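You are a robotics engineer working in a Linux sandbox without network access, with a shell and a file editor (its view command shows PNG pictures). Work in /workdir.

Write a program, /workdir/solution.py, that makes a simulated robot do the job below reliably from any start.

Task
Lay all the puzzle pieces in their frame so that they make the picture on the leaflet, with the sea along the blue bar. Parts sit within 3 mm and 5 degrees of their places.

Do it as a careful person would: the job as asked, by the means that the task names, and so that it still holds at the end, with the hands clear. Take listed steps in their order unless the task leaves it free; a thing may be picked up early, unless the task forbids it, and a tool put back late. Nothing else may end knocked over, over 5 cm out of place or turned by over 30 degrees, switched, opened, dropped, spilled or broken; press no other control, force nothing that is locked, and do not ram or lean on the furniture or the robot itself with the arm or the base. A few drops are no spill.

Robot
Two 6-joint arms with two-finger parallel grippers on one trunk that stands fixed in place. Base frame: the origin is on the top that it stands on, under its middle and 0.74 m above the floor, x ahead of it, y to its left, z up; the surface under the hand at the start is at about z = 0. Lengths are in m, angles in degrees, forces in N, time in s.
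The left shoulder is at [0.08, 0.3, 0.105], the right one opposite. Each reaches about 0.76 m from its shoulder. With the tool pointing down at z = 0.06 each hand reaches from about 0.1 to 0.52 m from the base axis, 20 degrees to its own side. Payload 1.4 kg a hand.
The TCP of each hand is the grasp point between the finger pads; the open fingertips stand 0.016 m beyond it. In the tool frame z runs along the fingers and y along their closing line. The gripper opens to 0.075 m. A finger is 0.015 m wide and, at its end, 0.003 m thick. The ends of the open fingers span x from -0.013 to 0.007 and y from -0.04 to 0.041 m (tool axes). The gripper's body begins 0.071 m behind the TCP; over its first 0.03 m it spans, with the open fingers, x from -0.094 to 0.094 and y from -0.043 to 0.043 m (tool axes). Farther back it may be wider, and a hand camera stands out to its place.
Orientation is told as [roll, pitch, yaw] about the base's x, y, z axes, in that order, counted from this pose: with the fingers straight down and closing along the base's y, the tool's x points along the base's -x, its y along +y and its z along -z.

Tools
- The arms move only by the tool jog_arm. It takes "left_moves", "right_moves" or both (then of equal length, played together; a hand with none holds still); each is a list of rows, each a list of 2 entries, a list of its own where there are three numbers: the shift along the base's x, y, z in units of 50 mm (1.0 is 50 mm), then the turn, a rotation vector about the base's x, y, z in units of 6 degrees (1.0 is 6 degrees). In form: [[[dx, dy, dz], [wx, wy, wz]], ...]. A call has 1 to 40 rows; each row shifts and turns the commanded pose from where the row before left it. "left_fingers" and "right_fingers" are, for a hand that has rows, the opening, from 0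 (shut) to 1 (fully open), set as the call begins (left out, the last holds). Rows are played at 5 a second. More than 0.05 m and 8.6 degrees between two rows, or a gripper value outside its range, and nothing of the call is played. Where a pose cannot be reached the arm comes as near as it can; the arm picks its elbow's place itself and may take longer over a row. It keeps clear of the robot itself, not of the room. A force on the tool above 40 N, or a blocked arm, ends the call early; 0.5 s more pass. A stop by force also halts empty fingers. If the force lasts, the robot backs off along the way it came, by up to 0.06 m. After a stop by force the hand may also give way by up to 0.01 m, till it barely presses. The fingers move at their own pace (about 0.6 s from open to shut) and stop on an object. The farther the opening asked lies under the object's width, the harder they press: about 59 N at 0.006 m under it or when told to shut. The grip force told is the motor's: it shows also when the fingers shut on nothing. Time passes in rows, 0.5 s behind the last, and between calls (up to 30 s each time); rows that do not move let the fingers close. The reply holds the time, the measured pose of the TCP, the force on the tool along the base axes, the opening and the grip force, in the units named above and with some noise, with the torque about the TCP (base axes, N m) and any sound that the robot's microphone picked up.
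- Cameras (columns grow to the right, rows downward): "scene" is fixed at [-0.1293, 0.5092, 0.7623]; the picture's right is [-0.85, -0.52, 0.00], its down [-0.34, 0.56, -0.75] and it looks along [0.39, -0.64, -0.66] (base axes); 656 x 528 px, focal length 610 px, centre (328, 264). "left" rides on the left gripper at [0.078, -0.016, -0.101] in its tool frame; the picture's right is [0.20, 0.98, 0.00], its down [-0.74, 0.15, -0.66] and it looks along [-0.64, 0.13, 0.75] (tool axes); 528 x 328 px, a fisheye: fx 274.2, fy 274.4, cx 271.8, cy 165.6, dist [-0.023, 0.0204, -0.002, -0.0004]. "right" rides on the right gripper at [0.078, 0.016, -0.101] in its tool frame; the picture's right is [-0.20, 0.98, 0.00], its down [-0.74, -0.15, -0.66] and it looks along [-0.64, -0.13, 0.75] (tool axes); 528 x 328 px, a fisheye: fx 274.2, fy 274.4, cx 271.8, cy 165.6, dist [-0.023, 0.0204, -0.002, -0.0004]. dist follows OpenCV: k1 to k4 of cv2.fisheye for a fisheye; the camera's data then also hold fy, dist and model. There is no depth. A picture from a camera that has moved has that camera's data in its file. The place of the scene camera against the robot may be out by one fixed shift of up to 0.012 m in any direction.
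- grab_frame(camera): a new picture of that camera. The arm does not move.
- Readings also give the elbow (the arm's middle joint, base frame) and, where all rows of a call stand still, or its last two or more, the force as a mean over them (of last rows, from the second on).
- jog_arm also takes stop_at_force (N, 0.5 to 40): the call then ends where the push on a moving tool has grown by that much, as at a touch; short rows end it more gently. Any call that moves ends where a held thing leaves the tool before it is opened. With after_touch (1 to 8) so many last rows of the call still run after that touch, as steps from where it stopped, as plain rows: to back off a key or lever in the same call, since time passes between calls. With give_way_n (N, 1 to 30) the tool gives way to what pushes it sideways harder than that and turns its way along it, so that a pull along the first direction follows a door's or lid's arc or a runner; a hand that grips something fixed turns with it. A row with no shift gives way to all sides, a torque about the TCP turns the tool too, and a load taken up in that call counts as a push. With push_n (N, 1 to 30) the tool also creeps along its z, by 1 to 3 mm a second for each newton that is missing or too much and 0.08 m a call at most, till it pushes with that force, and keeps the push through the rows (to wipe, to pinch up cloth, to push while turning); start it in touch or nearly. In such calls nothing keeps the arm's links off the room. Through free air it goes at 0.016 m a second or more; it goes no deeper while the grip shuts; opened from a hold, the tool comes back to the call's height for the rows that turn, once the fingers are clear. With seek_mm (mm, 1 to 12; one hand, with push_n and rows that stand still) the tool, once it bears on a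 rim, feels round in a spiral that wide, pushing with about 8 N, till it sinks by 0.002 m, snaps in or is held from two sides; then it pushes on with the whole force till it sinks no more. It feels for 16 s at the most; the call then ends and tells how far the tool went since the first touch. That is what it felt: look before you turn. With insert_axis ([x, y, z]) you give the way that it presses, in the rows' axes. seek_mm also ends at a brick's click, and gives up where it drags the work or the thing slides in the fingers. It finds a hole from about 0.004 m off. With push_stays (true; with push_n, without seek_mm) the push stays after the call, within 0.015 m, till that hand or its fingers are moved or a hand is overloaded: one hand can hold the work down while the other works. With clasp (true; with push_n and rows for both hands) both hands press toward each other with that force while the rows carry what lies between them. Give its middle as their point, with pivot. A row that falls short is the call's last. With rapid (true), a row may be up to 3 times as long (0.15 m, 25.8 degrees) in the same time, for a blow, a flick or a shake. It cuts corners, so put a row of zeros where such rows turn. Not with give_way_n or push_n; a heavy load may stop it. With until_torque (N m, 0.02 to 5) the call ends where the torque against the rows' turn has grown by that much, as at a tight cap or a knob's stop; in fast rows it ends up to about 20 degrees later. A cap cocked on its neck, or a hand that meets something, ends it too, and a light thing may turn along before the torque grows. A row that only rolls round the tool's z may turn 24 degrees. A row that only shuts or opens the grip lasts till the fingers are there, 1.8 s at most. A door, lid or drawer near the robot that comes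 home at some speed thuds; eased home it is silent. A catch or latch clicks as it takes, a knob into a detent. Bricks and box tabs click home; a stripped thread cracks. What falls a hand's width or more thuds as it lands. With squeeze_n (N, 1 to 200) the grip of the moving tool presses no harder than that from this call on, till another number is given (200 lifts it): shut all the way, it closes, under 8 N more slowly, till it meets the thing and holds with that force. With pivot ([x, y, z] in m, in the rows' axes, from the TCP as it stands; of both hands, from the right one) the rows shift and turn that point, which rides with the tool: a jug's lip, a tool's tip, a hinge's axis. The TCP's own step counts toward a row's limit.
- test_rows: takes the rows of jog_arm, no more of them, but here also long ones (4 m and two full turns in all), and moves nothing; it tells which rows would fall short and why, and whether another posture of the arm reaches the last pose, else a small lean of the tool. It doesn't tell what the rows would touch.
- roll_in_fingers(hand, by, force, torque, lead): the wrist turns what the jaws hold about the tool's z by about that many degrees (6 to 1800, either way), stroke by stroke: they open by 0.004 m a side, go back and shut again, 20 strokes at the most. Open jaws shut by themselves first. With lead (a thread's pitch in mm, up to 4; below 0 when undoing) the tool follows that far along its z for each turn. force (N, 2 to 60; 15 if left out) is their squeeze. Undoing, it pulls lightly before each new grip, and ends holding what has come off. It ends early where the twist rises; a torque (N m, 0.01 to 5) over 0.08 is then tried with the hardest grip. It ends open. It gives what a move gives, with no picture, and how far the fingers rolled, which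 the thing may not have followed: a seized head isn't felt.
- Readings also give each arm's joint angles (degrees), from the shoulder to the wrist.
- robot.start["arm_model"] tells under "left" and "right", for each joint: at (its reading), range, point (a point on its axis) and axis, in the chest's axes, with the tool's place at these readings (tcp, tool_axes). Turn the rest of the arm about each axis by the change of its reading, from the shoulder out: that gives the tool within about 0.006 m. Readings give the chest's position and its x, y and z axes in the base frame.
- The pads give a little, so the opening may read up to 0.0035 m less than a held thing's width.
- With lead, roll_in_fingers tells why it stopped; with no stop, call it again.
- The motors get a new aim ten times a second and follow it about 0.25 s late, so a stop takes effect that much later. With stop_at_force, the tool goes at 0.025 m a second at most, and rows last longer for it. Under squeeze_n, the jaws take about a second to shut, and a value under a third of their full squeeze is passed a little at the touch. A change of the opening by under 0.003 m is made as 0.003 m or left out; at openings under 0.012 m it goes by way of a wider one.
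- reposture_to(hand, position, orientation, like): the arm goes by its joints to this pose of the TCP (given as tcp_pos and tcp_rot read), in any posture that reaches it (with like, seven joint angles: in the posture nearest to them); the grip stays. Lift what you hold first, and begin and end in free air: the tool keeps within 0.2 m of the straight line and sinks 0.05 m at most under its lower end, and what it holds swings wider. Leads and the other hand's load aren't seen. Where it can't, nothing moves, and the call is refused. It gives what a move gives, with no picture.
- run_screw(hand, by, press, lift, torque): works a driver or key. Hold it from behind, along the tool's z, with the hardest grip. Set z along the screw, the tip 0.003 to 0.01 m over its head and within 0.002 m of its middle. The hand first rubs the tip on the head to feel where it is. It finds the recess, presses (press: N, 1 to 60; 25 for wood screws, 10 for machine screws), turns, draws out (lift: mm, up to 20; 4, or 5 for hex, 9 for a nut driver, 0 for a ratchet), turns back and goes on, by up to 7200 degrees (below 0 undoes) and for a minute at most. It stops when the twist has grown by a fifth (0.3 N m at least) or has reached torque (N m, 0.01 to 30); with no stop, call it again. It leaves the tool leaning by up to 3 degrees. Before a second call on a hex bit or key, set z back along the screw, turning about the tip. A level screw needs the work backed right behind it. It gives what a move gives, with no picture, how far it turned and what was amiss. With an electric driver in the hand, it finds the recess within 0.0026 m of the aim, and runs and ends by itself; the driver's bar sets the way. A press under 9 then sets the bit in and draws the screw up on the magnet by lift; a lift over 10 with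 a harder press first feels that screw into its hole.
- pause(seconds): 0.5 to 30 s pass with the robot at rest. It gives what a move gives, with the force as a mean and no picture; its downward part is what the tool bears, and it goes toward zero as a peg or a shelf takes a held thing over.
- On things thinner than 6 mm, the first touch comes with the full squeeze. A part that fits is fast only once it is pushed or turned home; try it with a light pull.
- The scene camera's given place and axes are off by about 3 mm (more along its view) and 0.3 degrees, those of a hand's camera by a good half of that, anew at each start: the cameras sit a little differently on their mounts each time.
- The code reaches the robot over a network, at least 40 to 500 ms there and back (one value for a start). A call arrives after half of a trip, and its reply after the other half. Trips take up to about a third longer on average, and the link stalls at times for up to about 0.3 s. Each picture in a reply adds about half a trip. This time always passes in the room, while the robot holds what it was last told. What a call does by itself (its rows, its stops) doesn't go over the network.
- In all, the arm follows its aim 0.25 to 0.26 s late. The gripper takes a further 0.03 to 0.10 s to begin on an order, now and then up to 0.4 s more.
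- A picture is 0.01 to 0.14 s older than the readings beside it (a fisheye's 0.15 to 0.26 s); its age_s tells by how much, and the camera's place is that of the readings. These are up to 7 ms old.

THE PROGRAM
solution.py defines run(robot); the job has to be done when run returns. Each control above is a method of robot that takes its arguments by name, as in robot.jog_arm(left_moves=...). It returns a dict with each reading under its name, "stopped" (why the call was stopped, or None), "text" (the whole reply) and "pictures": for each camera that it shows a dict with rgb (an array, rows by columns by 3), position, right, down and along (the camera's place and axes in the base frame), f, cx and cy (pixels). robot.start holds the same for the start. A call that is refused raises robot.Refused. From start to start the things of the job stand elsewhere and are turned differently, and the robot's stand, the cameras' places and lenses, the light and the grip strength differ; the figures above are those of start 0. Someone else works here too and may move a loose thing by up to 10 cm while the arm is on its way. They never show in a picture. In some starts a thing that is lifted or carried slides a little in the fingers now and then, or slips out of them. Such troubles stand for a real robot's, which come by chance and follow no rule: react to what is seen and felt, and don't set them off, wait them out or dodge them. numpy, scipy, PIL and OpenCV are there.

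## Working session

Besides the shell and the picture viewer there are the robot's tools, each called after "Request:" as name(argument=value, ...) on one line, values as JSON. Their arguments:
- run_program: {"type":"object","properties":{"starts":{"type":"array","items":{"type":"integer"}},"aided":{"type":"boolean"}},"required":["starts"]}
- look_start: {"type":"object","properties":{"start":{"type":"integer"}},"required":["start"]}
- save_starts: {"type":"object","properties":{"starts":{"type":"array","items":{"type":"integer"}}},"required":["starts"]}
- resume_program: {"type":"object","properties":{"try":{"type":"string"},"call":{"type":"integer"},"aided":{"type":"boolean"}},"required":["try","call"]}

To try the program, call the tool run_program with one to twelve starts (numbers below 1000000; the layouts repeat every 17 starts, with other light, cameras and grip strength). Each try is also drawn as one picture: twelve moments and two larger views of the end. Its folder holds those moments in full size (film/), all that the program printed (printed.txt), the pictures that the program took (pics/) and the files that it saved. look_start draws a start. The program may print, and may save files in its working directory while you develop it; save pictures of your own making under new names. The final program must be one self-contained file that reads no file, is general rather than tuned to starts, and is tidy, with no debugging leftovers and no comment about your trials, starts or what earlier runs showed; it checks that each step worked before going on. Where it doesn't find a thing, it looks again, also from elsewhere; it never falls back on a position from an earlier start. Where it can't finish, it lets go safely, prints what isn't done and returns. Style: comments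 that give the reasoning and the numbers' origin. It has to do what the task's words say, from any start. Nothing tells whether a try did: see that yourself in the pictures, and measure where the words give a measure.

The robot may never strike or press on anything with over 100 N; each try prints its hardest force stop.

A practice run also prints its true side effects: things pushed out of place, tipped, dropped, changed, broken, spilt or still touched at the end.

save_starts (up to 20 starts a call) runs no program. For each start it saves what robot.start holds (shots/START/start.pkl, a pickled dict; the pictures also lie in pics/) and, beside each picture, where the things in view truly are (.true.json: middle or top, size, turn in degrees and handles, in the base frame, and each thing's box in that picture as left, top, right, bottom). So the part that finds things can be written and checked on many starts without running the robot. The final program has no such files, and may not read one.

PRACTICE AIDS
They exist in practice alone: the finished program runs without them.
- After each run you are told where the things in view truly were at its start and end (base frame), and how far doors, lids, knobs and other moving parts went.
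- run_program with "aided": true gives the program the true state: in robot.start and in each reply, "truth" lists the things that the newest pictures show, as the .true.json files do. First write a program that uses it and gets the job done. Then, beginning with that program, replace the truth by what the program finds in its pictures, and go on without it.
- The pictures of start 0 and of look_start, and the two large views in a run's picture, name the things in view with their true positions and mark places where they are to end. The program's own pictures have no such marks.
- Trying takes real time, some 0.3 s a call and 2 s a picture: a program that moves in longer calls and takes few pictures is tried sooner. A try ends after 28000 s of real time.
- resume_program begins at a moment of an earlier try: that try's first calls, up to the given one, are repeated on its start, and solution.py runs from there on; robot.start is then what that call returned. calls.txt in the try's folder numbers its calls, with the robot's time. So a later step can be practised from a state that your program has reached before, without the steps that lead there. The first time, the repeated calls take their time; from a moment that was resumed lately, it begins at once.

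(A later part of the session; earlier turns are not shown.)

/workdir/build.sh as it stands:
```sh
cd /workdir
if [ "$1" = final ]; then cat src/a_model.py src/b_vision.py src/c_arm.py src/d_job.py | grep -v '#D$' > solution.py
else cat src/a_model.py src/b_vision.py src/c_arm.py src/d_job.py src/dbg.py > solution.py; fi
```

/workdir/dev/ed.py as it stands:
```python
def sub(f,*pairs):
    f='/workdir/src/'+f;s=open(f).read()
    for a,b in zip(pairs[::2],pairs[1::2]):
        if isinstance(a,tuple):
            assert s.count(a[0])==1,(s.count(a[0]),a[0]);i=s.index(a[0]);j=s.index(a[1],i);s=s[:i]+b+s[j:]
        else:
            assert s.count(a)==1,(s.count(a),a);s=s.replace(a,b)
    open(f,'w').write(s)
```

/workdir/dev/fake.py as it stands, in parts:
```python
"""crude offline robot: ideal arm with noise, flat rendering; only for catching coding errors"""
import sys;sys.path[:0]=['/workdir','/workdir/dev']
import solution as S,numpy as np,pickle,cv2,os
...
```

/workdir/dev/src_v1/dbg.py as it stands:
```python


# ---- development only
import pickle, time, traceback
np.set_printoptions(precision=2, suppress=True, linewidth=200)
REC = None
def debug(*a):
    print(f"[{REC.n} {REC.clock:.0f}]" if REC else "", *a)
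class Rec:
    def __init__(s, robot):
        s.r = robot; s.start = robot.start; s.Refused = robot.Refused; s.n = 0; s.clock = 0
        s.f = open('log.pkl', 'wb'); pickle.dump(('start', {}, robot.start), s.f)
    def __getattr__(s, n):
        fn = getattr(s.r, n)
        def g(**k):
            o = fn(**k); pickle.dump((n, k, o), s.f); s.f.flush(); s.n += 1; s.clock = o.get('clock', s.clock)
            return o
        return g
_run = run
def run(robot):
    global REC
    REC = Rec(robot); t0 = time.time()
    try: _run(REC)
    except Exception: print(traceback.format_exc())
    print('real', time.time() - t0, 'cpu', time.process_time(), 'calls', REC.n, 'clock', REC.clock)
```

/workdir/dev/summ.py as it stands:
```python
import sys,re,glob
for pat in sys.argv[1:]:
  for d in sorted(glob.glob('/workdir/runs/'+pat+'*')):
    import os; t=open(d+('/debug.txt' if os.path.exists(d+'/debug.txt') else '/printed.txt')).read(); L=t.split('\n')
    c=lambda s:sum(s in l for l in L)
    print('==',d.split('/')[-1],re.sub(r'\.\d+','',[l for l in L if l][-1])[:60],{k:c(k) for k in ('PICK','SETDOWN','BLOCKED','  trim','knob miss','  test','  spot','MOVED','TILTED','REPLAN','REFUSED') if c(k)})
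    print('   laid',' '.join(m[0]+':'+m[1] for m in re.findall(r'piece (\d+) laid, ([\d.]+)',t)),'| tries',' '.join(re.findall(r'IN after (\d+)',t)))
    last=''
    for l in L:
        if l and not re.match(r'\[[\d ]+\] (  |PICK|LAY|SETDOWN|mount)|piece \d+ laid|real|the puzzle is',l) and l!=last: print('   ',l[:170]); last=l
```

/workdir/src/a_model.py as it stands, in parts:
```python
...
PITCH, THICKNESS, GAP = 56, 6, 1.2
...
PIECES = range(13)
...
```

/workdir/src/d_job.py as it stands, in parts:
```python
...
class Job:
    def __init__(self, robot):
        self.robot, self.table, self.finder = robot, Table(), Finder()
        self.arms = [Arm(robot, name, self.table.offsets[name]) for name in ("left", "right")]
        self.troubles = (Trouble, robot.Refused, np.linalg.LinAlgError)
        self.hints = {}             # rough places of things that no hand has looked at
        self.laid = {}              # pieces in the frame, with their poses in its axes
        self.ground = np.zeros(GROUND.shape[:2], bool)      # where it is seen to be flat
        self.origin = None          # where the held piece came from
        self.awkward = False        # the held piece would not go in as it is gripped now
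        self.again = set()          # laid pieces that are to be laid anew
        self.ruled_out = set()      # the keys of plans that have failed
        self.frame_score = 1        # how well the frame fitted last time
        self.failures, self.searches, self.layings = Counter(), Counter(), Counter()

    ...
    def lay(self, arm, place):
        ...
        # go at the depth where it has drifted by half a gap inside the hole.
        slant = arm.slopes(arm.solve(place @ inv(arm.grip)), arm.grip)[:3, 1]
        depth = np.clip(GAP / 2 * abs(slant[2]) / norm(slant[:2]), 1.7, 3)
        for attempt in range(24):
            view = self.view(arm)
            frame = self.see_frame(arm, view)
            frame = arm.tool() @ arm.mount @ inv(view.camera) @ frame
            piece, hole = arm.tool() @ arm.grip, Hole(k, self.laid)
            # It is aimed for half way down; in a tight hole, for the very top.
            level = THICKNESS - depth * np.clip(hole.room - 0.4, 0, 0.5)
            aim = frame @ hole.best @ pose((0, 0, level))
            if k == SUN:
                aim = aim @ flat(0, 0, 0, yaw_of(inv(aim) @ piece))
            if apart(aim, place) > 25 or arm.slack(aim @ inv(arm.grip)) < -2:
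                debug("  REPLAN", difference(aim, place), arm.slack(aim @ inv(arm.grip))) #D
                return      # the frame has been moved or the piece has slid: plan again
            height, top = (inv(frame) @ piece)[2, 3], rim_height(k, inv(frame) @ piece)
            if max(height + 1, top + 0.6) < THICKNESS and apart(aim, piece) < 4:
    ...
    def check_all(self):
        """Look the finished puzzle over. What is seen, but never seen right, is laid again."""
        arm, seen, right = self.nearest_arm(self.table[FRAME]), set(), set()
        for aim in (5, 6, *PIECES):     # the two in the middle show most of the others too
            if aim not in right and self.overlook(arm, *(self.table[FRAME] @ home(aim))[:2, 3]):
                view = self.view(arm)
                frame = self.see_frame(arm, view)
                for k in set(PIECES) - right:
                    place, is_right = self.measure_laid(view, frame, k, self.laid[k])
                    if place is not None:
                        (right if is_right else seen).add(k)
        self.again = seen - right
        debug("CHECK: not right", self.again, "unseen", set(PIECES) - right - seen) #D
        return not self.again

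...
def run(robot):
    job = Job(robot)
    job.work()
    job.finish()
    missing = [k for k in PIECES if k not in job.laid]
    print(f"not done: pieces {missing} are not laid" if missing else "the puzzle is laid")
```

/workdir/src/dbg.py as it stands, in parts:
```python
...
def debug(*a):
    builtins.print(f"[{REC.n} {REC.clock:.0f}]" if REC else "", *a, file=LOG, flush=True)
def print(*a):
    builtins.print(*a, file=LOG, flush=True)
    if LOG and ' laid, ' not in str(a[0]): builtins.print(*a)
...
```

```bash
cd /workdir && cat > /tmp/e2.py <<'EOF'
import sys; sys.path.insert(0,'/workdir/dev')
from ed import sub
sub('d_job.py',
'''            # It is aimed for half way down; in a tight hole, for the very top.
            level = THICKNESS - depth * np.clip(hole.room - 0.4, 0, 0.5)''',
'''            # It is aimed for most of the way down; in a tight hole, for the very top.
            level = THICKNESS - depth * np.clip(hole.room - 0.35, 0, 0.8)''',
'''        self.again = seen - right
        debug("CHECK: not right", self.again''','''        self.wrong = seen - right
        self.again = {k for k in self.wrong if self.layings[k] < 4}
        debug("  CHECK: not right", self.again''',
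'''        self.again = set()          # laid pieces that are to be laid anew
''','''        self.again = set()          # laid pieces that are to be laid anew
        self.wrong = set()          # laid pieces that failed the last check
''',
'''    missing = [k for k in PIECES if k not in job.laid]
    print(f"not done: pieces {missing} are not laid" if''','''    missing = [k for k in PIECES if k not in job.laid or k in job.wrong]
    print(f"not done: pieces {missing} are not in their places" if''',
'(Trouble, robot.Refused, np.linalg.LinAlgError)','(Trouble, robot.Refused, ValueError)')
EOF
python3 /tmp/e2.py; python3 -c "import numpy as np; print(np.linalg.LinAlgError.__mro__)"; sed -i 's/^DROP = .*/DROP = 0/' src/dbg.py && bash build.sh && python3 -c "import solution"; rm -rf runs/00[1-7]*/log.pkl
```

```text
(<class 'numpy.linalg.LinAlgError'>, <class 'ValueError'>, <class 'Exception'>, <class 'BaseException'>, <class 'object'>)
```

Request:
run_program(starts=[102,106,109,112,118,111,120,121,122,110,115,117])

```text
start 102: the program ran to its end; ended at 1200 s after 589 calls; force stops 0; side effects: none; picture: runs/013_start102/film.png
truly, at the start (base frame, m): puzzle frame middle [0.266, -0.25, 0.007], turned -90.0 degrees; puzzle piece middle [0.208, 0.139, 0.018], turned -1.0 degrees; puzzle piece middle [0.337, -0.542, 0.018], turned -133.0 degrees; puzzle piece middle [0.213, 0.034, 0.018], turned 175.0 degrees; puzzle piece middle [0.355, -0.644, 0.018], turned 99.0 degrees; puzzle piece middle [0.423, -0.232, 0.012], turned -96.0 degrees; puzzle piece middle [0.221, -0.53, 0.018], turned -46.0 degrees; puzzle piece middle [0.436, 0.021, 0.018], turned -45.0 degrees; puzzle piece middle [0.306, -0.058, 0.018], turned -4.0 degrees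; puzzle piece middle [0.306, 0.04, 0.018], turned -6.0 degrees; puzzle piece middle [0.086, -0.651, 0.012], turned 93.0 degrees; puzzle piece middle [0.063, -0.462, 0.012], turned -176.0 degrees; puzzle piece middle [0.202, -0.058, 0.018], turned 0.0 degrees; round sun piece middle [0.314, 0.136, 0.018], turned 16.0 degrees; puzzle leaflet middle [0.586, -0.25, 0.133], turned -90.0 degrees; first puzzle tray middle [0.306, 0.04, 0.006], turned -90.0 degrees
truly, at the end (base frame, m): puzzle frame middle [0.266, -0.25, 0.007], turned -90.0 degrees; puzzle piece middle [0.218, -0.168, 0.02], turned -90.0 degrees; puzzle piece middle [0.211, -0.217, 0.02], turned -90.0 degrees; puzzle piece middle [0.217, -0.273, 0.02], turned -90.0 degrees; puzzle piece middle [0.211, -0.329, 0.02], turned -90.0 degrees; puzzle piece middle [0.272, -0.174, 0.02], turned -90.0 degrees; puzzle piece middle [0.261, -0.229, 0.02], turned -90.0 degrees; puzzle piece middle [0.273, -0.284, 0.02], turned -90.0 degrees; puzzle piece middle [0.261, -0.334, 0.02], turned -90.0 degrees; puzzle piece middle [0.322, -0.167, 0.02], turned -89.0 degrees; puzzle piece middle [0.317, -0.217, 0.02], turned -90.0 degrees; puzzle piece middle [0.322, -0.272, 0.02], turned -90.0 degrees; puzzle piece middle [0.317, -0.328, 0.02], turned -90.0 degrees; round sun piece middle [0.295, -0.307, 0.02], turned -85.0 degrees; second puzzle tray middle [0.306, -0.54, 0.006], turned -90.0 degrees
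piece 1: it does not go into its hole
piece 1: there is no place to take it to
piece 1: it does not go into its hole
piece 1: there is no place to take it to
piece 1: it does not lie right
piece 12: the right arm stopped in row 30 (right hand): the held thing left the tool; the commanded pose is now the measured one
piece 12: it does not lie right
the puzzle is laid
real 1422 cpu 174 calls 589 clock 1200.4

start 106: the program ran to its end; ended at 860 s after 458 calls; force stops 0; side effects: none; picture: runs/013_start106/film.png
truly, at the start (base frame, m): puzzle frame middle [0.266, -0.25, 0.007], turned -90.0 degrees; puzzle piece middle [0.112, 0.141, 0.012], turned -151.0 degrees; puzzle piece middle [0.359, -0.531, 0.018], turned -98.0 degrees; puzzle piece middle [0.213, 0.034, 0.018], turned 175.0 degrees; puzzle piece middle [0.286, -0.558, 0.018], turned 88.0 degrees; puzzle piece middle [0.312, -0.442, 0.018], turned -3.0 degrees; puzzle piece middle [0.214, -0.454, 0.018], turned 3.0 degrees; puzzle piece middle [0.397, -0.027, 0.018], turned 166.0 degrees; puzzle piece middle [0.306, -0.058, 0.018], turned -4.0 degrees; puzzle piece middle [0.306, 0.04, 0.018], turned -6.0 degrees; puzzle piece middle [0.202, -0.638, 0.018], turned 2.0 degrees; puzzle piece middle [0.044, -0.469, 0.012], turned 58.0 degrees; puzzle piece middle [0.202, -0.058, 0.018], turned 0.0 degrees; round sun piece middle [0.34, 0.131, 0.018], turned -78.0 degrees; second puzzle tray middle [0.306, -0.54, 0.006], turned -90.0 degrees; first puzzle tray middle [0.306, 0.04, 0.006], turned -90.0 degrees
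truly, at the end (base frame, m): puzzle frame middle [0.267, -0.25, 0.007], turned -90.0 degrees; puzzle piece middle [0.218, -0.167, 0.02], turned -90.0 degrees; puzzle piece middle [0.211, -0.217, 0.02], turned -90.0 degrees; puzzle piece middle [0.217, -0.273, 0.02], turned -90.0 degrees; puzzle piece middle [0.211, -0.329, 0.02], turned -90.0 degrees; puzzle piece middle [0.273, -0.173, 0.02], turned -90.0 degrees; puzzle piece middle [0.261, -0.228, 0.02], turned -89.0 degrees; puzzle piece middle [0.274, -0.284, 0.02], turned -90.0 degrees; puzzle piece middle [0.262, -0.334, 0.02], turned -90.0 degrees; puzzle piece middle [0.323, -0.167, 0.02], turned -90.0 degrees; puzzle piece middle [0.317, -0.215, 0.02], turned -90.0 degrees; puzzle piece middle [0.324, -0.271, 0.02], turned -89.0 degrees; puzzle piece middle [0.317, -0.328, 0.02], turned -90.0 degrees; round sun piece middle [0.295, -0.305, 0.02], turned -121.0 degrees; second puzzle tray middle [0.306, -0.54, 0.006], turned -90.0 degrees
piece 10: it does not go into its hole
piece 12: the fingers did not shut on its knob
piece 12: it does not lie right
the puzzle is laid
real 970 cpu 67 calls 458 clock 860.1

start 109: the program ran to its end; ended at 941 s after 452 calls; force stops 0; side effects: none; picture: runs/013_start109/film.png
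truly, at the start (base frame, m): puzzle frame middle [0.316, 0.25, 0.007], turned -90.0 degrees; puzzle piece middle [0.109, 0.543, 0.012], turned 57.0 degrees; puzzle piece middle [0.47, -0.006, 0.018], turned 174.0 degrees; puzzle piece middle [0.262, 0.615, 0.018], turned -175.0 degrees; puzzle piece middle [0.357, -0.049, 0.018], turned -6.0 degrees; puzzle piece middle [0.369, 0.048, 0.018], turned -3.0 degrees; puzzle piece middle [0.271, 0.037, 0.018], turned 3.0 degrees; puzzle piece middle [0.461, 0.534, 0.018], turned -91.0 degrees; puzzle piece middle [0.356, 0.442, 0.018], turned -4.0 degrees; puzzle piece middle [0.356, 0.54, 0.018], turned -6.0 degrees; puzzle piece middle [0.258, -0.147, 0.018], turned 2.0 degrees; puzzle piece middle [0.121, -0.093, 0.012], turned 106.0 degrees; puzzle piece middle [0.252, 0.442, 0.018], turned 0.0 degrees; round sun piece middle [0.427, 0.627, 0.018], turned -144.0 degrees; first puzzle tray middle [0.356, 0.54, 0.006], turned -90.0 degrees; second puzzle tray middle [0.363, -0.049, 0.006], turned -90.0 degrees
truly, at the end (base frame, m): puzzle frame middle [0.316, 0.25, 0.007], turned -90.0 degrees; puzzle piece middle [0.268, 0.334, 0.02], turned -90.0 degrees; puzzle piece middle [0.261, 0.285, 0.02], turned -90.0 degrees; puzzle piece middle [0.267, 0.229, 0.02], turned -90.0 degrees; puzzle piece middle [0.261, 0.173, 0.02], turned -90.0 degrees; puzzle piece middle [0.322, 0.329, 0.02], turned -90.0 degrees; puzzle piece middle [0.311, 0.274, 0.02], turned -90.0 degrees; puzzle piece middle [0.323, 0.218, 0.02], turned -90.0 degrees; puzzle piece middle [0.31, 0.167, 0.02], turned -90.0 degrees; puzzle piece middle [0.373, 0.334, 0.02], turned -89.0 degrees; puzzle piece middle [0.367, 0.286, 0.02], turned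 -90.0 degrees; puzzle piece middle [0.373, 0.23, 0.02], turned -90.0 degrees; puzzle piece middle [0.367, 0.172, 0.02], turned -91.0 degrees; round sun piece middle [0.344, 0.196, 0.02], turned -34.0 degrees; first puzzle tray middle [0.356, 0.54, 0.006], turned -90.0 degrees; box of coloured card middle [-0.005, -0.58, 0.029], turned -180.0 degrees
piece 12: it does not lie right
piece 12: it does not lie right
piece 12: it does not lie right
the puzzle is laid
real 953 cpu 80 calls 452 clock 941.2

start 112: the program ran to its end; ended at 771 s after 423 calls; force stops 0; side effects: none; picture: runs/013_start112/film.png
truly, at the start (base frame, m): puzzle frame middle [0.316, -0.2, 0.007], turned -90.0 degrees; puzzle piece middle [0.267, 0.197, 0.018], turned -2.0 degrees; puzzle piece middle [0.438, -0.606, 0.018], turned 125.0 degrees; puzzle piece middle [0.27, 0.092, 0.018], turned 173.0 degrees; puzzle piece middle [0.328, -0.562, 0.018], turned -82.0 degrees; puzzle piece middle [0.428, -0.406, 0.018], turned 8.0 degrees; puzzle piece middle [0.255, -0.424, 0.018], turned 6.0 degrees; puzzle piece middle [0.462, 0.13, 0.018], turned 162.0 degrees; puzzle piece middle [0.461, 0.005, 0.018], turned 48.0 degrees; puzzle piece middle [0.363, 0.096, 0.018], turned -7.0 degrees; puzzle piece middle [0.252, -0.609, 0.018], turned 5.0 degrees; puzzle piece middle [0.246, -0.511, 0.018], turned 4.0 degrees; puzzle piece middle [0.256, 0.001, 0.018], turned -2.0 degrees; round sun piece middle [0.365, 0.18, 0.018], turned -92.0 degrees; second puzzle tray middle [0.351, -0.506, 0.006], turned -87.0 degrees; first puzzle tray middle [0.363, 0.096, 0.006], turned -92.0 degrees
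truly, at the end (base frame, m): puzzle frame middle [0.316, -0.2, 0.007], turned -90.0 degrees; puzzle piece middle [0.268, -0.116, 0.02], turned -90.0 degrees; puzzle piece middle [0.261, -0.166, 0.02], turned -90.0 degrees; puzzle piece middle [0.267, -0.222, 0.02], turned -90.0 degrees; puzzle piece middle [0.261, -0.278, 0.02], turned -90.0 degrees; puzzle piece middle [0.323, -0.122, 0.02], turned -90.0 degrees; puzzle piece middle [0.311, -0.179, 0.02], turned -90.0 degrees; puzzle piece middle [0.323, -0.234, 0.02], turned -90.0 degrees; puzzle piece middle [0.311, -0.284, 0.02], turned -90.0 degrees; puzzle piece middle [0.372, -0.117, 0.02], turned -91.0 degrees; puzzle piece middle [0.366, -0.166, 0.02], turned -89.0 degrees; puzzle piece middle [0.372, -0.222, 0.02], turned -90.0 degrees; puzzle piece middle [0.366, -0.278, 0.02], turned -90.0 degrees; round sun piece middle [0.344, -0.256, 0.02], turned 20.0 degrees; second puzzle tray middle [0.351, -0.506, 0.006], turned -87.0 degrees
the puzzle is laid
real 828 cpu 68 calls 423 clock 771.3

start 118: the program ran to its end; ended at 796 s after 406 calls; force stops 0; side effects: none; picture: runs/013_start118/film.png
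truly, at the start (base frame, m): puzzle frame middle [0.316, -0.2, 0.007], turned -90.0 degrees; puzzle piece middle [0.289, 0.195, 0.018], turned -8.0 degrees; puzzle piece middle [0.412, -0.6, 0.018], turned 17.0 degrees; puzzle piece middle [0.099, 0.073, 0.012], turned -14.0 degrees; puzzle piece middle [0.356, -0.494, 0.018], turned -8.0 degrees; puzzle piece middle [0.459, -0.414, 0.018], turned 168.0 degrees; puzzle piece middle [0.273, -0.405, 0.018], turned 1.0 degrees; puzzle piece middle [0.461, 0.084, 0.018], turned -91.0 degrees; puzzle piece middle [0.356, -0.008, 0.018], turned -4.0 degrees; puzzle piece middle [0.356, 0.09, 0.018], turned -6.0 degrees; puzzle piece middle [0.248, -0.598, 0.018], turned 41.0 degrees; puzzle piece middle [0.258, -0.491, 0.018], turned 0.0 degrees; puzzle piece middle [0.252, -0.008, 0.018], turned 0.0 degrees; round sun piece middle [0.356, 0.175, 0.018], turned -90.0 degrees; second puzzle tray middle [0.362, -0.494, 0.006], turned -92.0 degrees; first puzzle tray middle [0.356, 0.09, 0.006], turned -90.0 degrees
truly, at the end (base frame, m): puzzle frame middle [0.316, -0.2, 0.007], turned -90.0 degrees; puzzle piece middle [0.268, -0.116, 0.02], turned -90.0 degrees; puzzle piece middle [0.261, -0.165, 0.02], turned -90.0 degrees; puzzle piece middle [0.267, -0.222, 0.02], turned -90.0 degrees; puzzle piece middle [0.261, -0.279, 0.02], turned -89.0 degrees; puzzle piece middle [0.322, -0.122, 0.02], turned -90.0 degrees; puzzle piece middle [0.311, -0.178, 0.02], turned -91.0 degrees; puzzle piece middle [0.323, -0.234, 0.02], turned -90.0 degrees; puzzle piece middle [0.311, -0.284, 0.02], turned -89.0 degrees; puzzle piece middle [0.373, -0.116, 0.02], turned -90.0 degrees; puzzle piece middle [0.368, -0.166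, 0.02], turned -90.0 degrees; puzzle piece middle [0.373, -0.222, 0.02], turned -90.0 degrees; puzzle piece middle [0.367, -0.278, 0.02], turned -90.0 degrees; round sun piece middle [0.345, -0.255, 0.02], turned 10.0 degrees; second puzzle tray middle [0.362, -0.494, 0.006], turned -92.0 degrees
piece 0: it is not where it was
the puzzle is laid
real 864 cpu 73 calls 406 clock 796.2

start 111: the program ran to its end; ended at 753 s after 364 calls; force stops 0; side effects: none; picture: runs/013_start111/film.png
truly, at the start (base frame, m): puzzle frame middle [0.266, 0.2, 0.007], turned -90.0 degrees; puzzle piece middle [0.208, 0.589, 0.018], turned -1.0 degrees; puzzle piece middle [0.406, -0.094, 0.018], turned -4.0 degrees; puzzle piece middle [0.104, 0.572, 0.012], turned -75.0 degrees; puzzle piece middle [0.309, -0.094, 0.018], turned -6.0 degrees; puzzle piece middle [0.334, -0.009, 0.018], turned 166.0 degrees; puzzle piece middle [0.223, -0.008, 0.018], turned 3.0 degrees; puzzle piece middle [0.409, 0.434, 0.018], turned -172.0 degrees; puzzle piece middle [0.306, 0.392, 0.018], turned -4.0 degrees; puzzle piece middle [0.318, 0.513, 0.018], turned -104.0 degrees; puzzle piece middle [0.237, -0.192, 0.018], turned -162.0 degrees; puzzle piece middle [0.049, -0.098, 0.012], turned -14.0 degrees; puzzle piece middle [0.202, 0.392, 0.018], turned 0.0 degrees; round sun piece middle [0.408, 0.573, 0.018], turned 128.0 degrees; puzzle leaflet middle [0.586, 0.2, 0.133], turned -90.0 degrees; second puzzle tray middle [0.315, -0.095, 0.006], turned -90.0 degrees
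truly, at the end (base frame, m): puzzle frame middle [0.266, 0.2, 0.007], turned -90.0 degrees; puzzle piece middle [0.218, 0.284, 0.02], turned -90.0 degrees; puzzle piece middle [0.211, 0.235, 0.02], turned -90.0 degrees; puzzle piece middle [0.217, 0.179, 0.02], turned -90.0 degrees; puzzle piece middle [0.211, 0.123, 0.02], turned -90.0 degrees; puzzle piece middle [0.272, 0.278, 0.02], turned -90.0 degrees; puzzle piece middle [0.261, 0.222, 0.02], turned -90.0 degrees; puzzle piece middle [0.273, 0.167, 0.02], turned -90.0 degrees; puzzle piece middle [0.261, 0.117, 0.02], turned -90.0 degrees; puzzle piece middle [0.322, 0.284, 0.02], turned -90.0 degrees; puzzle piece middle [0.316, 0.235, 0.02], turned -89.0 degrees; puzzle piece middle [0.323, 0.179, 0.02], turned -90.0 degrees; puzzle piece middle [0.317, 0.123, 0.02], turned -90.0 degrees; round sun piece middle [0.294, 0.145, 0.02], turned 83.0 degrees; first puzzle tray middle [0.306, 0.49, 0.006], turned -90.0 degrees; box of coloured card middle [-0.055, -0.63, 0.029], turned -180.0 degrees
piece 12: it does not lie right
the puzzle is laid
real 778 cpu 56 calls 364 clock 752.9

start 120: the program ran to its end; ended at 856 s after 473 calls; force stops 0; side effects: none; picture: runs/013_start120/film.png
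truly, at the start (base frame, m): puzzle frame middle [0.316, 0.15, 0.007], turned -90.0 degrees; puzzle piece middle [0.123, 0.464, 0.012], turned 94.0 degrees; puzzle piece middle [0.457, -0.117, 0.018], turned 78.0 degrees; puzzle piece middle [0.274, 0.499, 0.018], turned 165.0 degrees; puzzle piece middle [0.382, -0.201, 0.018], turned -170.0 degrees; puzzle piece middle [0.371, -0.053, 0.018], turned -4.0 degrees; puzzle piece middle [0.273, -0.062, 0.018], turned 1.0 degrees; puzzle piece middle [0.473, 0.451, 0.018], turned -156.0 degrees; puzzle piece middle [0.365, 0.349, 0.018], turned -4.0 degrees; puzzle piece middle [0.366, 0.446, 0.018], turned -6.0 degrees; puzzle piece middle [0.293, -0.244, 0.018], turned 1.0 degrees; puzzle piece middle [0.125, -0.134, 0.012], turned -140.0 degrees; puzzle piece middle [0.262, 0.349, 0.018], turned 0.0 degrees; round sun piece middle [0.425, 0.554, 0.018], turned 35.0 degrees; second puzzle tray middle [0.363, -0.15, 0.006], turned -91.0 degrees; first puzzle tray middle [0.366, 0.446, 0.006], turned -90.0 degrees
truly, at the end (base frame, m): puzzle frame middle [0.316, 0.15, 0.007], turned -90.0 degrees; puzzle piece middle [0.268, 0.234, 0.02], turned -90.0 degrees; puzzle piece middle [0.261, 0.185, 0.02], turned -90.0 degrees; puzzle piece middle [0.267, 0.128, 0.02], turned -90.0 degrees; puzzle piece middle [0.261, 0.072, 0.02], turned -90.0 degrees; puzzle piece middle [0.323, 0.228, 0.02], turned -90.0 degrees; puzzle piece middle [0.311, 0.173, 0.02], turned -90.0 degrees; puzzle piece middle [0.323, 0.117, 0.02], turned -91.0 degrees; puzzle piece middle [0.311, 0.066, 0.02], turned -89.0 degrees; puzzle piece middle [0.373, 0.234, 0.02], turned -90.0 degrees; puzzle piece middle [0.366, 0.185, 0.02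], turned -90.0 degrees; puzzle piece middle [0.373, 0.129, 0.02], turned -89.0 degrees; puzzle piece middle [0.369, 0.072, 0.02], turned -91.0 degrees; round sun piece middle [0.344, 0.094, 0.02], turned 112.0 degrees; first puzzle tray middle [0.366, 0.446, 0.006], turned -90.0 degrees; box of coloured card middle [-0.005, -0.68, 0.029], turned -180.0 degrees
frame: no view of the frame
frame: no view of the frame
piece 12: it does not lie right
piece 12: it does not lie right
the puzzle is laid
real 921 cpu 99 calls 473 clock 855.7

start 121: the program ran to its end; ended at 1018 s after 458 calls; force stops 0; side effects: none; picture: runs/013_start121/film.png
truly, at the start (base frame, m): puzzle frame middle [0.316, 0.25, 0.007], turned -90.0 degrees; puzzle piece middle [0.265, 0.659, 0.018], turned -1.0 degrees; puzzle piece middle [0.454, -0.001, 0.018], turned 81.0 degrees; puzzle piece middle [0.269, 0.554, 0.018], turned 174.0 degrees; puzzle piece middle [0.338, -0.14, 0.018], turned 107.0 degrees; puzzle piece middle [0.362, 0.058, 0.018], turned -3.0 degrees; puzzle piece middle [0.249, -0.009, 0.018], turned -92.0 degrees; puzzle piece middle [0.464, 0.596, 0.018], turned 99.0 degrees; puzzle piece middle [0.36, 0.461, 0.018], turned -5.0 degrees; puzzle piece middle [0.361, 0.559, 0.018], turned -6.0 degrees; puzzle piece middle [0.252, -0.138, 0.018], turned 2.0 degrees; puzzle piece middle [0.123, 0.024, 0.012], turned 119.0 degrees; puzzle piece middle [0.256, 0.462, 0.018], turned -1.0 degrees; round sun piece middle [0.333, 0.639, 0.018], turned -61.0 degrees; first puzzle tray middle [0.361, 0.559, 0.006], turned -91.0 degrees; second puzzle tray middle [0.356, -0.04, 0.006], turned -90.0 degrees
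truly, at the end (base frame, m): puzzle frame middle [0.316, 0.25, 0.007], turned -90.0 degrees; puzzle piece middle [0.268, 0.335, 0.02], turned -90.0 degrees; puzzle piece middle [0.261, 0.285, 0.02], turned -90.0 degrees; puzzle piece middle [0.267, 0.229, 0.02], turned -90.0 degrees; puzzle piece middle [0.262, 0.173, 0.02], turned -91.0 degrees; puzzle piece middle [0.323, 0.328, 0.02], turned -90.0 degrees; puzzle piece middle [0.311, 0.272, 0.02], turned -90.0 degrees; puzzle piece middle [0.324, 0.217, 0.02], turned -90.0 degrees; puzzle piece middle [0.312, 0.167, 0.02], turned -90.0 degrees; puzzle piece middle [0.372, 0.334, 0.02], turned -90.0 degrees; puzzle piece middle [0.366, 0.284, 0.02], turned -90.0 degrees; puzzle piece middle [0.372, 0.229, 0.02], turned -90.0 degrees; puzzle piece middle [0.368, 0.172, 0.02], turned -89.0 degrees; round sun piece middle [0.345, 0.194, 0.02], turned -131.0 degrees; first puzzle tray middle [0.361, 0.559, 0.006], turned -91.0 degrees; box of coloured card middle [-0.005, -0.58, 0.029], turned -180.0 degrees
frame: the frame is not seen clearly
frame: the frame is not seen clearly
frame: no view of the frame
the puzzle is laid
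real 1119 cpu 152 calls 458 clock 1017.4

start 122: the program ran to its end; ended at 854 s after 456 calls; force stops 0; side effects: none; picture: runs/013_start122/film.png
truly, at the start (base frame, m): puzzle frame middle [0.266, 0.2, 0.007], turned -90.0 degrees; puzzle piece middle [0.208, 0.589, 0.018], turned -1.0 degrees; puzzle piece middle [0.395, -0.095, 0.018], turned -2.0 degrees; puzzle piece middle [0.081, 0.468, 0.012], turned -9.0 degrees; puzzle piece middle [0.294, -0.182, 0.018], turned -58.0 degrees; puzzle piece middle [0.306, -0.001, 0.018], turned 0.0 degrees; puzzle piece middle [0.208, -0.017, 0.018], turned 5.0 degrees; puzzle piece middle [0.411, 0.484, 0.018], turned -91.0 degrees; puzzle piece middle [0.425, 0.128, 0.012], turned 176.0 degrees; puzzle piece middle [0.318, 0.433, 0.018], turned 29.0 degrees; puzzle piece middle [0.204, -0.202, 0.018], turned 5.0 degrees; puzzle piece middle [0.199, -0.104, 0.018], turned 4.0 degrees; puzzle piece middle [0.202, 0.392, 0.018], turned 0.0 degrees; round sun piece middle [0.347, 0.575, 0.018], turned -75.0 degrees; first puzzle tray middle [0.306, 0.49, 0.006], turned -90.0 degrees; second puzzle tray middle [0.304, -0.099, 0.006], turned -88.0 degrees
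truly, at the end (base frame, m): puzzle frame middle [0.266, 0.2, 0.007], turned -90.0 degrees; puzzle piece middle [0.218, 0.285, 0.02], turned -90.0 degrees; puzzle piece middle [0.211, 0.235, 0.02], turned -90.0 degrees; puzzle piece middle [0.217, 0.178, 0.02], turned -90.0 degrees; puzzle piece middle [0.211, 0.123, 0.02], turned -90.0 degrees; puzzle piece middle [0.272, 0.279, 0.02], turned -90.0 degrees; puzzle piece middle [0.26, 0.223, 0.02], turned -90.0 degrees; puzzle piece middle [0.273, 0.167, 0.02], turned -90.0 degrees; puzzle piece middle [0.261, 0.117, 0.02], turned -90.0 degrees; puzzle piece middle [0.322, 0.285, 0.02], turned -90.0 degrees; puzzle piece middle [0.316, 0.235, 0.02], turned -90.0 degrees; puzzle piece middle [0.322, 0.179, 0.02], turned -90.0 degrees; puzzle piece middle [0.316, 0.123, 0.02], turned -90.0 degrees; round sun piece middle [0.294, 0.145, 0.02], turned -145.0 degrees; first puzzle tray middle [0.306, 0.49, 0.006], turned -90.0 degrees; box of coloured card middle [-0.055, -0.63, 0.029], turned -180.0 degrees
piece 0: it does not go into its hole
the puzzle is laid
real 1042 cpu 92 calls 456 clock 854.0

start 110: the program ran to its end; ended at 1443 s after 738 calls; force stops 0; side effects: none; picture: runs/013_start110/film.png
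truly, at the start (base frame, m): puzzle frame middle [0.316, -0.2, 0.007], turned -90.0 degrees; puzzle piece middle [0.258, 0.189, 0.018], turned -1.0 degrees; puzzle piece middle [0.437, -0.474, 0.018], turned 31.0 degrees; puzzle piece middle [0.263, 0.084, 0.018], turned 175.0 degrees; puzzle piece middle [0.474, -0.591, 0.018], turned -94.0 degrees; puzzle piece middle [0.473, -0.216, 0.012], turned -11.0 degrees; puzzle piece middle [0.267, -0.41, 0.018], turned 4.0 degrees; puzzle piece middle [0.451, 0.119, 0.018], turned -114.0 degrees; puzzle piece middle [0.441, 0.012, 0.018], turned -144.0 degrees; puzzle piece middle [0.356, 0.09, 0.018], turned -6.0 degrees; puzzle piece middle [0.257, -0.595, 0.018], turned 3.0 degrees; puzzle piece middle [0.123, -0.463, 0.012], turned 139.0 degrees; puzzle piece middle [0.252, -0.008, 0.018], turned 0.0 degrees; round sun piece middle [0.32, 0.198, 0.018], turned -26.0 degrees; first puzzle tray middle [0.356, 0.09, 0.006], turned -90.0 degrees; second puzzle tray middle [0.36, -0.495, 0.006], turned -89.0 degrees
truly, at the end (base frame, m): puzzle frame middle [0.316, -0.2, 0.007], turned -90.0 degrees; puzzle piece middle [0.268, -0.116, 0.02], turned -90.0 degrees; puzzle piece middle [0.261, -0.166, 0.02], turned -90.0 degrees; puzzle piece middle [0.267, -0.222, 0.02], turned -90.0 degrees; puzzle piece middle [0.261, -0.279, 0.02], turned -90.0 degrees; puzzle piece middle [0.322, -0.122, 0.02], turned -90.0 degrees; puzzle piece middle [0.311, -0.178, 0.02], turned -90.0 degrees; puzzle piece middle [0.323, -0.234, 0.02], turned -90.0 degrees; puzzle piece middle [0.311, -0.284, 0.02], turned -90.0 degrees; puzzle piece middle [0.373, -0.117, 0.02], turned -90.0 degrees; puzzle piece middle [0.366, -0.166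, 0.02], turned -90.0 degrees; puzzle piece middle [0.373, -0.222, 0.02], turned -90.0 degrees; puzzle piece middle [0.367, -0.278, 0.02], turned -90.0 degrees; round sun piece middle [0.344, -0.257, 0.02], turned -69.0 degrees; second puzzle tray middle [0.36, -0.495, 0.006], turned -89.0 degrees
piece 3: it does not go into its hole
piece 3: it does not go into its hole
piece 3: it does not go into its hole
piece 2: it does not go into its hole
the puzzle is laid
real 1671 cpu 191 calls 738 clock 1443.3

start 115: the program ran to its end; ended at 894 s after 464 calls; force stops 0; side effects: none; picture: runs/013_start115/film.png
truly, at the start (base frame, m): puzzle frame middle [0.316, 0.25, 0.007], turned -90.0 degrees; puzzle piece middle [0.093, 0.568, 0.012], turned 173.0 degrees; puzzle piece middle [0.468, -0.137, 0.018], turned 86.0 degrees; puzzle piece middle [0.263, 0.534, 0.018], turned 175.0 degrees; puzzle piece middle [0.374, -0.1, 0.018], turned 15.0 degrees; puzzle piece middle [0.407, 0.057, 0.018], turned 116.0 degrees; puzzle piece middle [0.264, 0.046, 0.018], turned 3.0 degrees; puzzle piece middle [0.451, 0.525, 0.018], turned 142.0 degrees; puzzle piece middle [0.356, 0.442, 0.018], turned -4.0 degrees; puzzle piece middle [0.356, 0.54, 0.018], turned -6.0 degrees; puzzle piece middle [0.141, -0.04, 0.012], turned -27.0 degrees; puzzle piece middle [0.251, -0.04, 0.018], turned 2.0 degrees; puzzle piece middle [0.252, 0.442, 0.018], turned 0.0 degrees; round sun piece middle [0.455, 0.61, 0.018], turned -68.0 degrees; first puzzle tray middle [0.356, 0.54, 0.006], turned -90.0 degrees; second puzzle tray middle [0.356, -0.04, 0.006], turned -90.0 degrees
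truly, at the end (base frame, m): puzzle frame middle [0.316, 0.25, 0.007], turned -90.0 degrees; puzzle piece middle [0.268, 0.334, 0.02], turned -90.0 degrees; puzzle piece middle [0.261, 0.285, 0.02], turned -90.0 degrees; puzzle piece middle [0.267, 0.229, 0.02], turned -90.0 degrees; puzzle piece middle [0.261, 0.172, 0.02], turned -90.0 degrees; puzzle piece middle [0.323, 0.329, 0.02], turned -90.0 degrees; puzzle piece middle [0.311, 0.273, 0.02], turned -90.0 degrees; puzzle piece middle [0.323, 0.218, 0.02], turned -90.0 degrees; puzzle piece middle [0.311, 0.167, 0.02], turned -90.0 degrees; puzzle piece middle [0.374, 0.334, 0.02], turned -90.0 degrees; puzzle piece middle [0.367, 0.285, 0.02], turned -90.0 degrees; puzzle piece middle [0.373, 0.23, 0.02], turned -90.0 degrees; puzzle piece middle [0.368, 0.173, 0.02], turned -89.0 degrees; round sun piece middle [0.345, 0.196, 0.02], turned 38.0 degrees; first puzzle tray middle [0.356, 0.54, 0.006], turned -90.0 degrees; box of coloured card middle [-0.005, -0.58, 0.029], turned -180.0 degrees
piece 12: it does not lie right
piece 12: it does not lie right
the puzzle is laid
real 1040 cpu 101 calls 464 clock 893.9

start 117: the program ran to its end; ended at 969 s after 526 calls; force stops 0; side effects: none; picture: runs/013_start117/film.png
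truly, at the start (base frame, m): puzzle frame middle [0.316, -0.2, 0.007], turned -90.0 degrees; puzzle piece middle [0.281, 0.171, 0.018], turned -105.0 degrees; puzzle piece middle [0.468, -0.459, 0.018], turned 87.0 degrees; puzzle piece middle [0.147, 0.114, 0.012], turned 73.0 degrees; puzzle piece middle [0.347, -0.539, 0.018], turned -128.0 degrees; puzzle piece middle [0.362, -0.392, 0.018], turned -3.0 degrees; puzzle piece middle [0.248, -0.406, 0.018], turned 11.0 degrees; puzzle piece middle [0.48, 0.036, 0.018], turned -56.0 degrees; puzzle piece middle [0.356, -0.008, 0.018], turned -4.0 degrees; puzzle piece middle [0.345, 0.084, 0.018], turned 18.0 degrees; puzzle piece middle [0.069, -0.522, 0.012], turned -41.0 degrees; puzzle piece middle [0.251, -0.49, 0.018], turned 2.0 degrees; puzzle piece middle [0.252, -0.008, 0.018], turned 0.0 degrees; round sun piece middle [0.441, 0.126, 0.018], turned 92.0 degrees; first puzzle tray middle [0.356, 0.09, 0.006], turned -90.0 degrees; second puzzle tray middle [0.356, -0.49, 0.006], turned -90.0 degrees
truly, at the end (base frame, m): puzzle frame middle [0.316, -0.2, 0.007], turned -90.0 degrees; puzzle piece middle [0.268, -0.117, 0.02], turned -90.0 degrees; puzzle piece middle [0.261, -0.166, 0.02], turned -90.0 degrees; puzzle piece middle [0.267, -0.223, 0.02], turned -90.0 degrees; puzzle piece middle [0.261, -0.278, 0.02], turned -90.0 degrees; puzzle piece middle [0.322, -0.123, 0.02], turned -90.0 degrees; puzzle piece middle [0.311, -0.179, 0.02], turned -90.0 degrees; puzzle piece middle [0.323, -0.235, 0.02], turned -90.0 degrees; puzzle piece middle [0.311, -0.285, 0.02], turned -90.0 degrees; puzzle piece middle [0.373, -0.117, 0.02], turned -90.0 degrees; puzzle piece middle [0.367, -0.166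, 0.02], turned -90.0 degrees; puzzle piece middle [0.373, -0.222, 0.02], turned -90.0 degrees; puzzle piece middle [0.367, -0.279, 0.02], turned -90.0 degrees; round sun piece middle [0.344, -0.257, 0.02], turned 165.0 degrees; second puzzle tray middle [0.356, -0.49, 0.006], turned -90.0 degrees
piece 12: it does not lie right
piece 12: it does not lie right
the puzzle is laid
real 1034 cpu 89 calls 526 clock 969.0
```

```bash
cd /workdir && python3 dev/summ.py 013 | grep -E "^==|laid" | cut -c1-230; grep -h "laid? 12" runs/013_*/debug.txt | cut -c1-120
```

```text
== 013_start102 real 1422 cpu 174 calls 589 clock 1200 {'PICK': 18, 'BLOCKED': 7, '  trim': 71, 'knob miss': 26, '  spot': 4}
   laid 0:0.3 2:0.5 3:0.4 4:1.8 5:1.9 6:1.9 7:0.9 8:1.4 9:2.3 10:1.7 11:1.0 1:1.7 12:1.3 | tries 3 7 3 10 9 8 3 5 4 3 7 10 3 2 3
== 013_start106 real 970 cpu 67 calls 458 clock 860 {'PICK': 16, 'SETDOWN': 1, 'BLOCKED': 3, '  trim': 43, 'knob miss': 23, 'MOVED': 1}
   laid 0:0.7 1:1.0 2:0.7 3:0.5 4:0.8 5:1.9 6:1.6 7:0.9 8:1.2 9:1.2 10:1.3 11:0.3 12:0.8 | tries 3 5 3 3 13 3 5 3 6 3 5 3 3 4
== 013_start109 real 953 cpu 80 calls 452 clock 941 {'PICK': 16, '  trim': 38, 'knob miss': 18}
   laid 0:0.5 1:0.3 3:0.7 4:1.0 5:0.7 6:0.6 7:1.3 8:0.9 9:0.6 11:1.1 10:1.0 2:0.3 12:1.6 | tries 3 4 5 5 3 4 3 8 4 3 7 3 5 3 7 3
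== 013_start110 real 1671 cpu 191 calls 738 clock 1443 {'PICK': 21, 'SETDOWN': 6, 'BLOCKED': 8, '  trim': 103, 'knob miss': 25, 'TILTED': 1}
   laid 0:0.9 1:1.0 2:1.2 1:0.9 2:0.6 5:0.5 7:0.3 8:0.6 9:1.6 10:1.2 11:0.8 4:0.7 3:0.7 6:0.8 12:1.4 | tries 7 6 4 4 5 4 4 3 5 8 7 9 9 3 6
== 013_start111 real 778 cpu 56 calls 364 clock 752 {'PICK': 14, '  trim': 29, 'knob miss': 18}
   laid 0:0.8 1:0.1 2:0.6 3:0.9 4:1.1 5:0.7 6:0.8 7:1.3 8:0.9 9:1.0 10:0.7 11:1.6 12:1.5 | tries 3 6 3 4 3 4 3 4 5 3 9 4 4 5
== 013_start112 real 828 cpu 68 calls 423 clock 771 {'PICK': 15, 'SETDOWN': 2, 'BLOCKED': 2, '  trim': 34, 'knob miss': 21}
   laid 1:0.5 2:0.3 0:0.4 3:0.1 4:0.8 5:1.0 7:0.1 8:0.6 9:1.8 10:1.2 11:1.7 6:0.7 12:1.0 | tries 3 4 3 8 5 8 3 4 4 7 8 5 8
== 013_start115 real 1040 cpu 101 calls 464 clock 893 {'PICK': 16, 'SETDOWN': 1, 'BLOCKED': 3, '  trim': 30, 'knob miss': 21}
   laid 2:0.4 3:0.2 4:0.4 5:1.1 6:0.4 7:0.5 8:0.1 9:1.2 10:1.4 11:1.3 1:0.4 0:0.4 12:1.1 | tries 4 4 2 3 3 5 4 3 3 6 22 6 3 3 2
== 013_start117 real 1034 cpu 89 calls 526 clock 969 {'PICK': 16, 'SETDOWN': 1, 'BLOCKED': 5, '  trim': 31, 'knob miss': 18}
   laid 0:1.0 1:0.7 2:0.6 3:0.1 4:1.4 5:1.6 6:1.1 7:0.7 8:0.8 10:1.4 11:1.7 9:1.4 12:1.3 | tries 5 15 3 3 5 6 4 15 3 4 3 4 4 4 3
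== 013_start118 real 864 cpu 73 calls 406 clock 796 {'PICK': 14, 'SETDOWN': 1, 'BLOCKED': 2, '  trim': 30, 'knob miss': 18, '  spot': 1, 'MOVED': 1}
   laid 8:0.2 1:0.4 2:0.5 0:0.2 3:0.7 4:1.1 5:0.7 7:0.6 6:0.8 9:0.8 10:0.5 11:0.9 12:0.9 | tries 4 3 4 3 20 7 4 3 4 4 4 5 4
== 013_start120 real 921 cpu 99 calls 473 clock 855 {'PICK': 18, 'SETDOWN': 3, '  trim': 34, 'knob miss': 25}
   laid 0:0.7 2:0.3 4:0.4 5:0.5 6:1.0 7:1.1 8:0.9 10:1.1 11:0.8 1:0.3 3:0.3 9:1.2 12:0.5 | tries 3 3 4 3 3 4 3 5 7 9 8 5 7 3 3
== 013_start121 real 1119 cpu 152 calls 458 clock 1017 {'PICK': 14, 'BLOCKED': 2, '  trim': 37, 'knob miss': 20}
   laid 1:0.6 2:0.3 3:1.5 4:0.3 5:0.4 6:0.2 7:0.6 8:0.9 0:0.8 9:1.4 10:1.6 11:1.1 12:1.2 3:0.7 | tries 4 3 21 5 3 3 7 5 3 5 7 6 7 2
== 013_start122 real 1042 cpu 92 calls 456 clock 854 {'PICK': 15, 'SETDOWN': 1, 'BLOCKED': 2, '  trim': 56, 'knob miss': 19, '  test': 1}
   laid 1:0.2 2:0.3 4:1.6 3:0.8 5:1.0 6:1.0 7:0.7 8:1.1 4:1.5 0:0.5 9:1.2 10:1.2 11:1.3 12:1.4 | tries 4 5 3 8 5 6 6 4 6 5 7 6 4 5
[550 1129]   laid? 12 [  0.71  -1.66 149.68] [ 0.76  1.    0.24 -4.15 -4.08]
[573 1170]   laid? 12 [  1.05  -0.7  -50.57] [ 0.79  1.    0.85 -3.39 -3.32]
[581 1186]   laid? 12 [  1.12  -0.64 -50.57] [ 0.69  0.76  0.9  -0.61 -0.59]
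[417 796]   laid? 12 [   0.71    0.23 -170.28] [ 0.83  1.    0.27 -4.24 -4.17]
[442 838]   laid? 12 [-0.43 -0.62 69.89] [ 0.79  1.    0.97 -2.96 -2.87]
[450 846]   laid? 12 [-0.65 -0.71 69.89] [ 0.76  0.69  0.97 -0.97 -0.94]
[361 762]   laid? 12 [ -0.56  -1.75 179.68] [ 0.88  0.95  0.23 -3.59 -3.54]
[384 803]   laid? 12 [-0.22 -0.43 89.39] [ 0.76  1.    0.45 -2.82 -2.78]
[415 870]   laid? 12 [ -0.11  -0.49 -79.62] [ 0.76  1.    0.55 -2.46 -2.39]
[438 917]   laid? 12 [ -1.24  -0.97 -70.14] [ 0.79  1.    0.85 -1.94 -1.91]
[450 932]   laid? 12 [ -1.5   -1.6  -70.14] [ 0.76  1.    1.   -3.07 -3.01]
[722 1422]   laid? 12 [ 0.7  -1.16 50.47] [ 0.76  1.    1.   -2.97 -2.9 ]
[730 1431]   laid? 12 [ 0.59 -1.38 50.47] [ 0.76  0.78  0.88 -1.29 -1.24]
[323 671]   laid? 12 [  -1.64   -1.24 -160.41] [ 0.79  1.    0.3  -3.77 -3.7 ]
[350 728]   laid? 12 [ -0.74  -1.34 -60.13] [ 0.76  1.    1.   -2.92 -2.84]
[362 743]   laid? 12 [ -0.58  -1.18 -60.13] [ 0.79  0.97  0.94 -3.35 -3.3 ]
[407 750]   laid? 12 [-0.05 -1.02 49.89] [ 0.76  1.    0.91 -3.74 -3.67]
[415 759]   laid? 12 [ 0.03 -1.04 49.89] [ 0.55  0.87  0.95 -0.47 -0.4 ]
[406 792]   laid? 12 [ -0.53  -1.82 179.82] [ 0.93  0.97  0.23 -4.14 -4.08]
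[429 834]   laid? 12 [ -0.25  -1.31 -90.02] [ 0.79  1.    0.42 -3.13 -3.03]
[450 872]   laid? 12 [ -1.    -0.53 -70.24] [ 0.79  0.97  0.97 -1.81 -1.69]
[462 885]   laid? 12 [ -1.32  -0.85 -70.23] [ 0.76  0.97  0.97 -2.97 -2.9 ]
[462 862]   laid? 12 [   0.78   -0.1  -130.13] [ 0.79  0.97  0.27 -3.69 -3.63]
[487 909]   laid? 12 [   1.68   -0.07 -100.52] [ 0.79  0.94  0.48 -1.69 -1.62]
[510 946]   laid? 12 [ 0.7  -1.14 69.62] [ 0.79  1.    1.   -2.89 -2.83]
[518 955]   laid? 12 [ 0.81 -1.05 69.62] [ 0.62  0.92  0.92 -0.82 -0.75]
[390 772]   laid? 12 [-0.21 -0.92 39.55] [ 0.76  1.    1.   -3.28 -3.19]
[398 782]   laid? 12 [-0.15 -0.82 39.55] [ 0.62  0.88  1.   -0.94 -0.84]
[411 759]   laid? 12 [ -1.16   0.35 179.79] [ 0.76  1.    0.3  -3.24 -3.19]
[436 798]   laid? 12 [-0.97  0.29 90.97] [ 0.76  1.    0.3  -2.   -1.97]
[459 832]   laid? 12 [ 0.23 -0.44 80.  ] [ 0.76  0.97  0.73 -1.83 -1.79]
[471 847]   laid? 12 [ 0.47 -1.6  80.  ] [ 0.79  1.    0.97 -1.83 -1.82]
[413 931]   laid? 12 [-0.3  -1.21 19.11] [ 0.76  1.    0.75 -4.15 -4.11]
[425 953]   laid? 12 [ 0.32 -0.73 19.11] [ 0.76  0.72  0.81 -1.29 -1.28]
[456 1008]   laid? 12 [ 0.08  0.25 19.11] [ 0.79  0.64  0.84 -1.13 -1.12]
[442 833]   laid? 12 [-0.19 -1.34 20.  ] [ 0.79  1.    0.97 -3.8  -3.74]
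[454 845]   laid? 12 [-0.14 -1.07 20.  ] [ 0.79  0.97  0.91 -3.72 -3.67]
```

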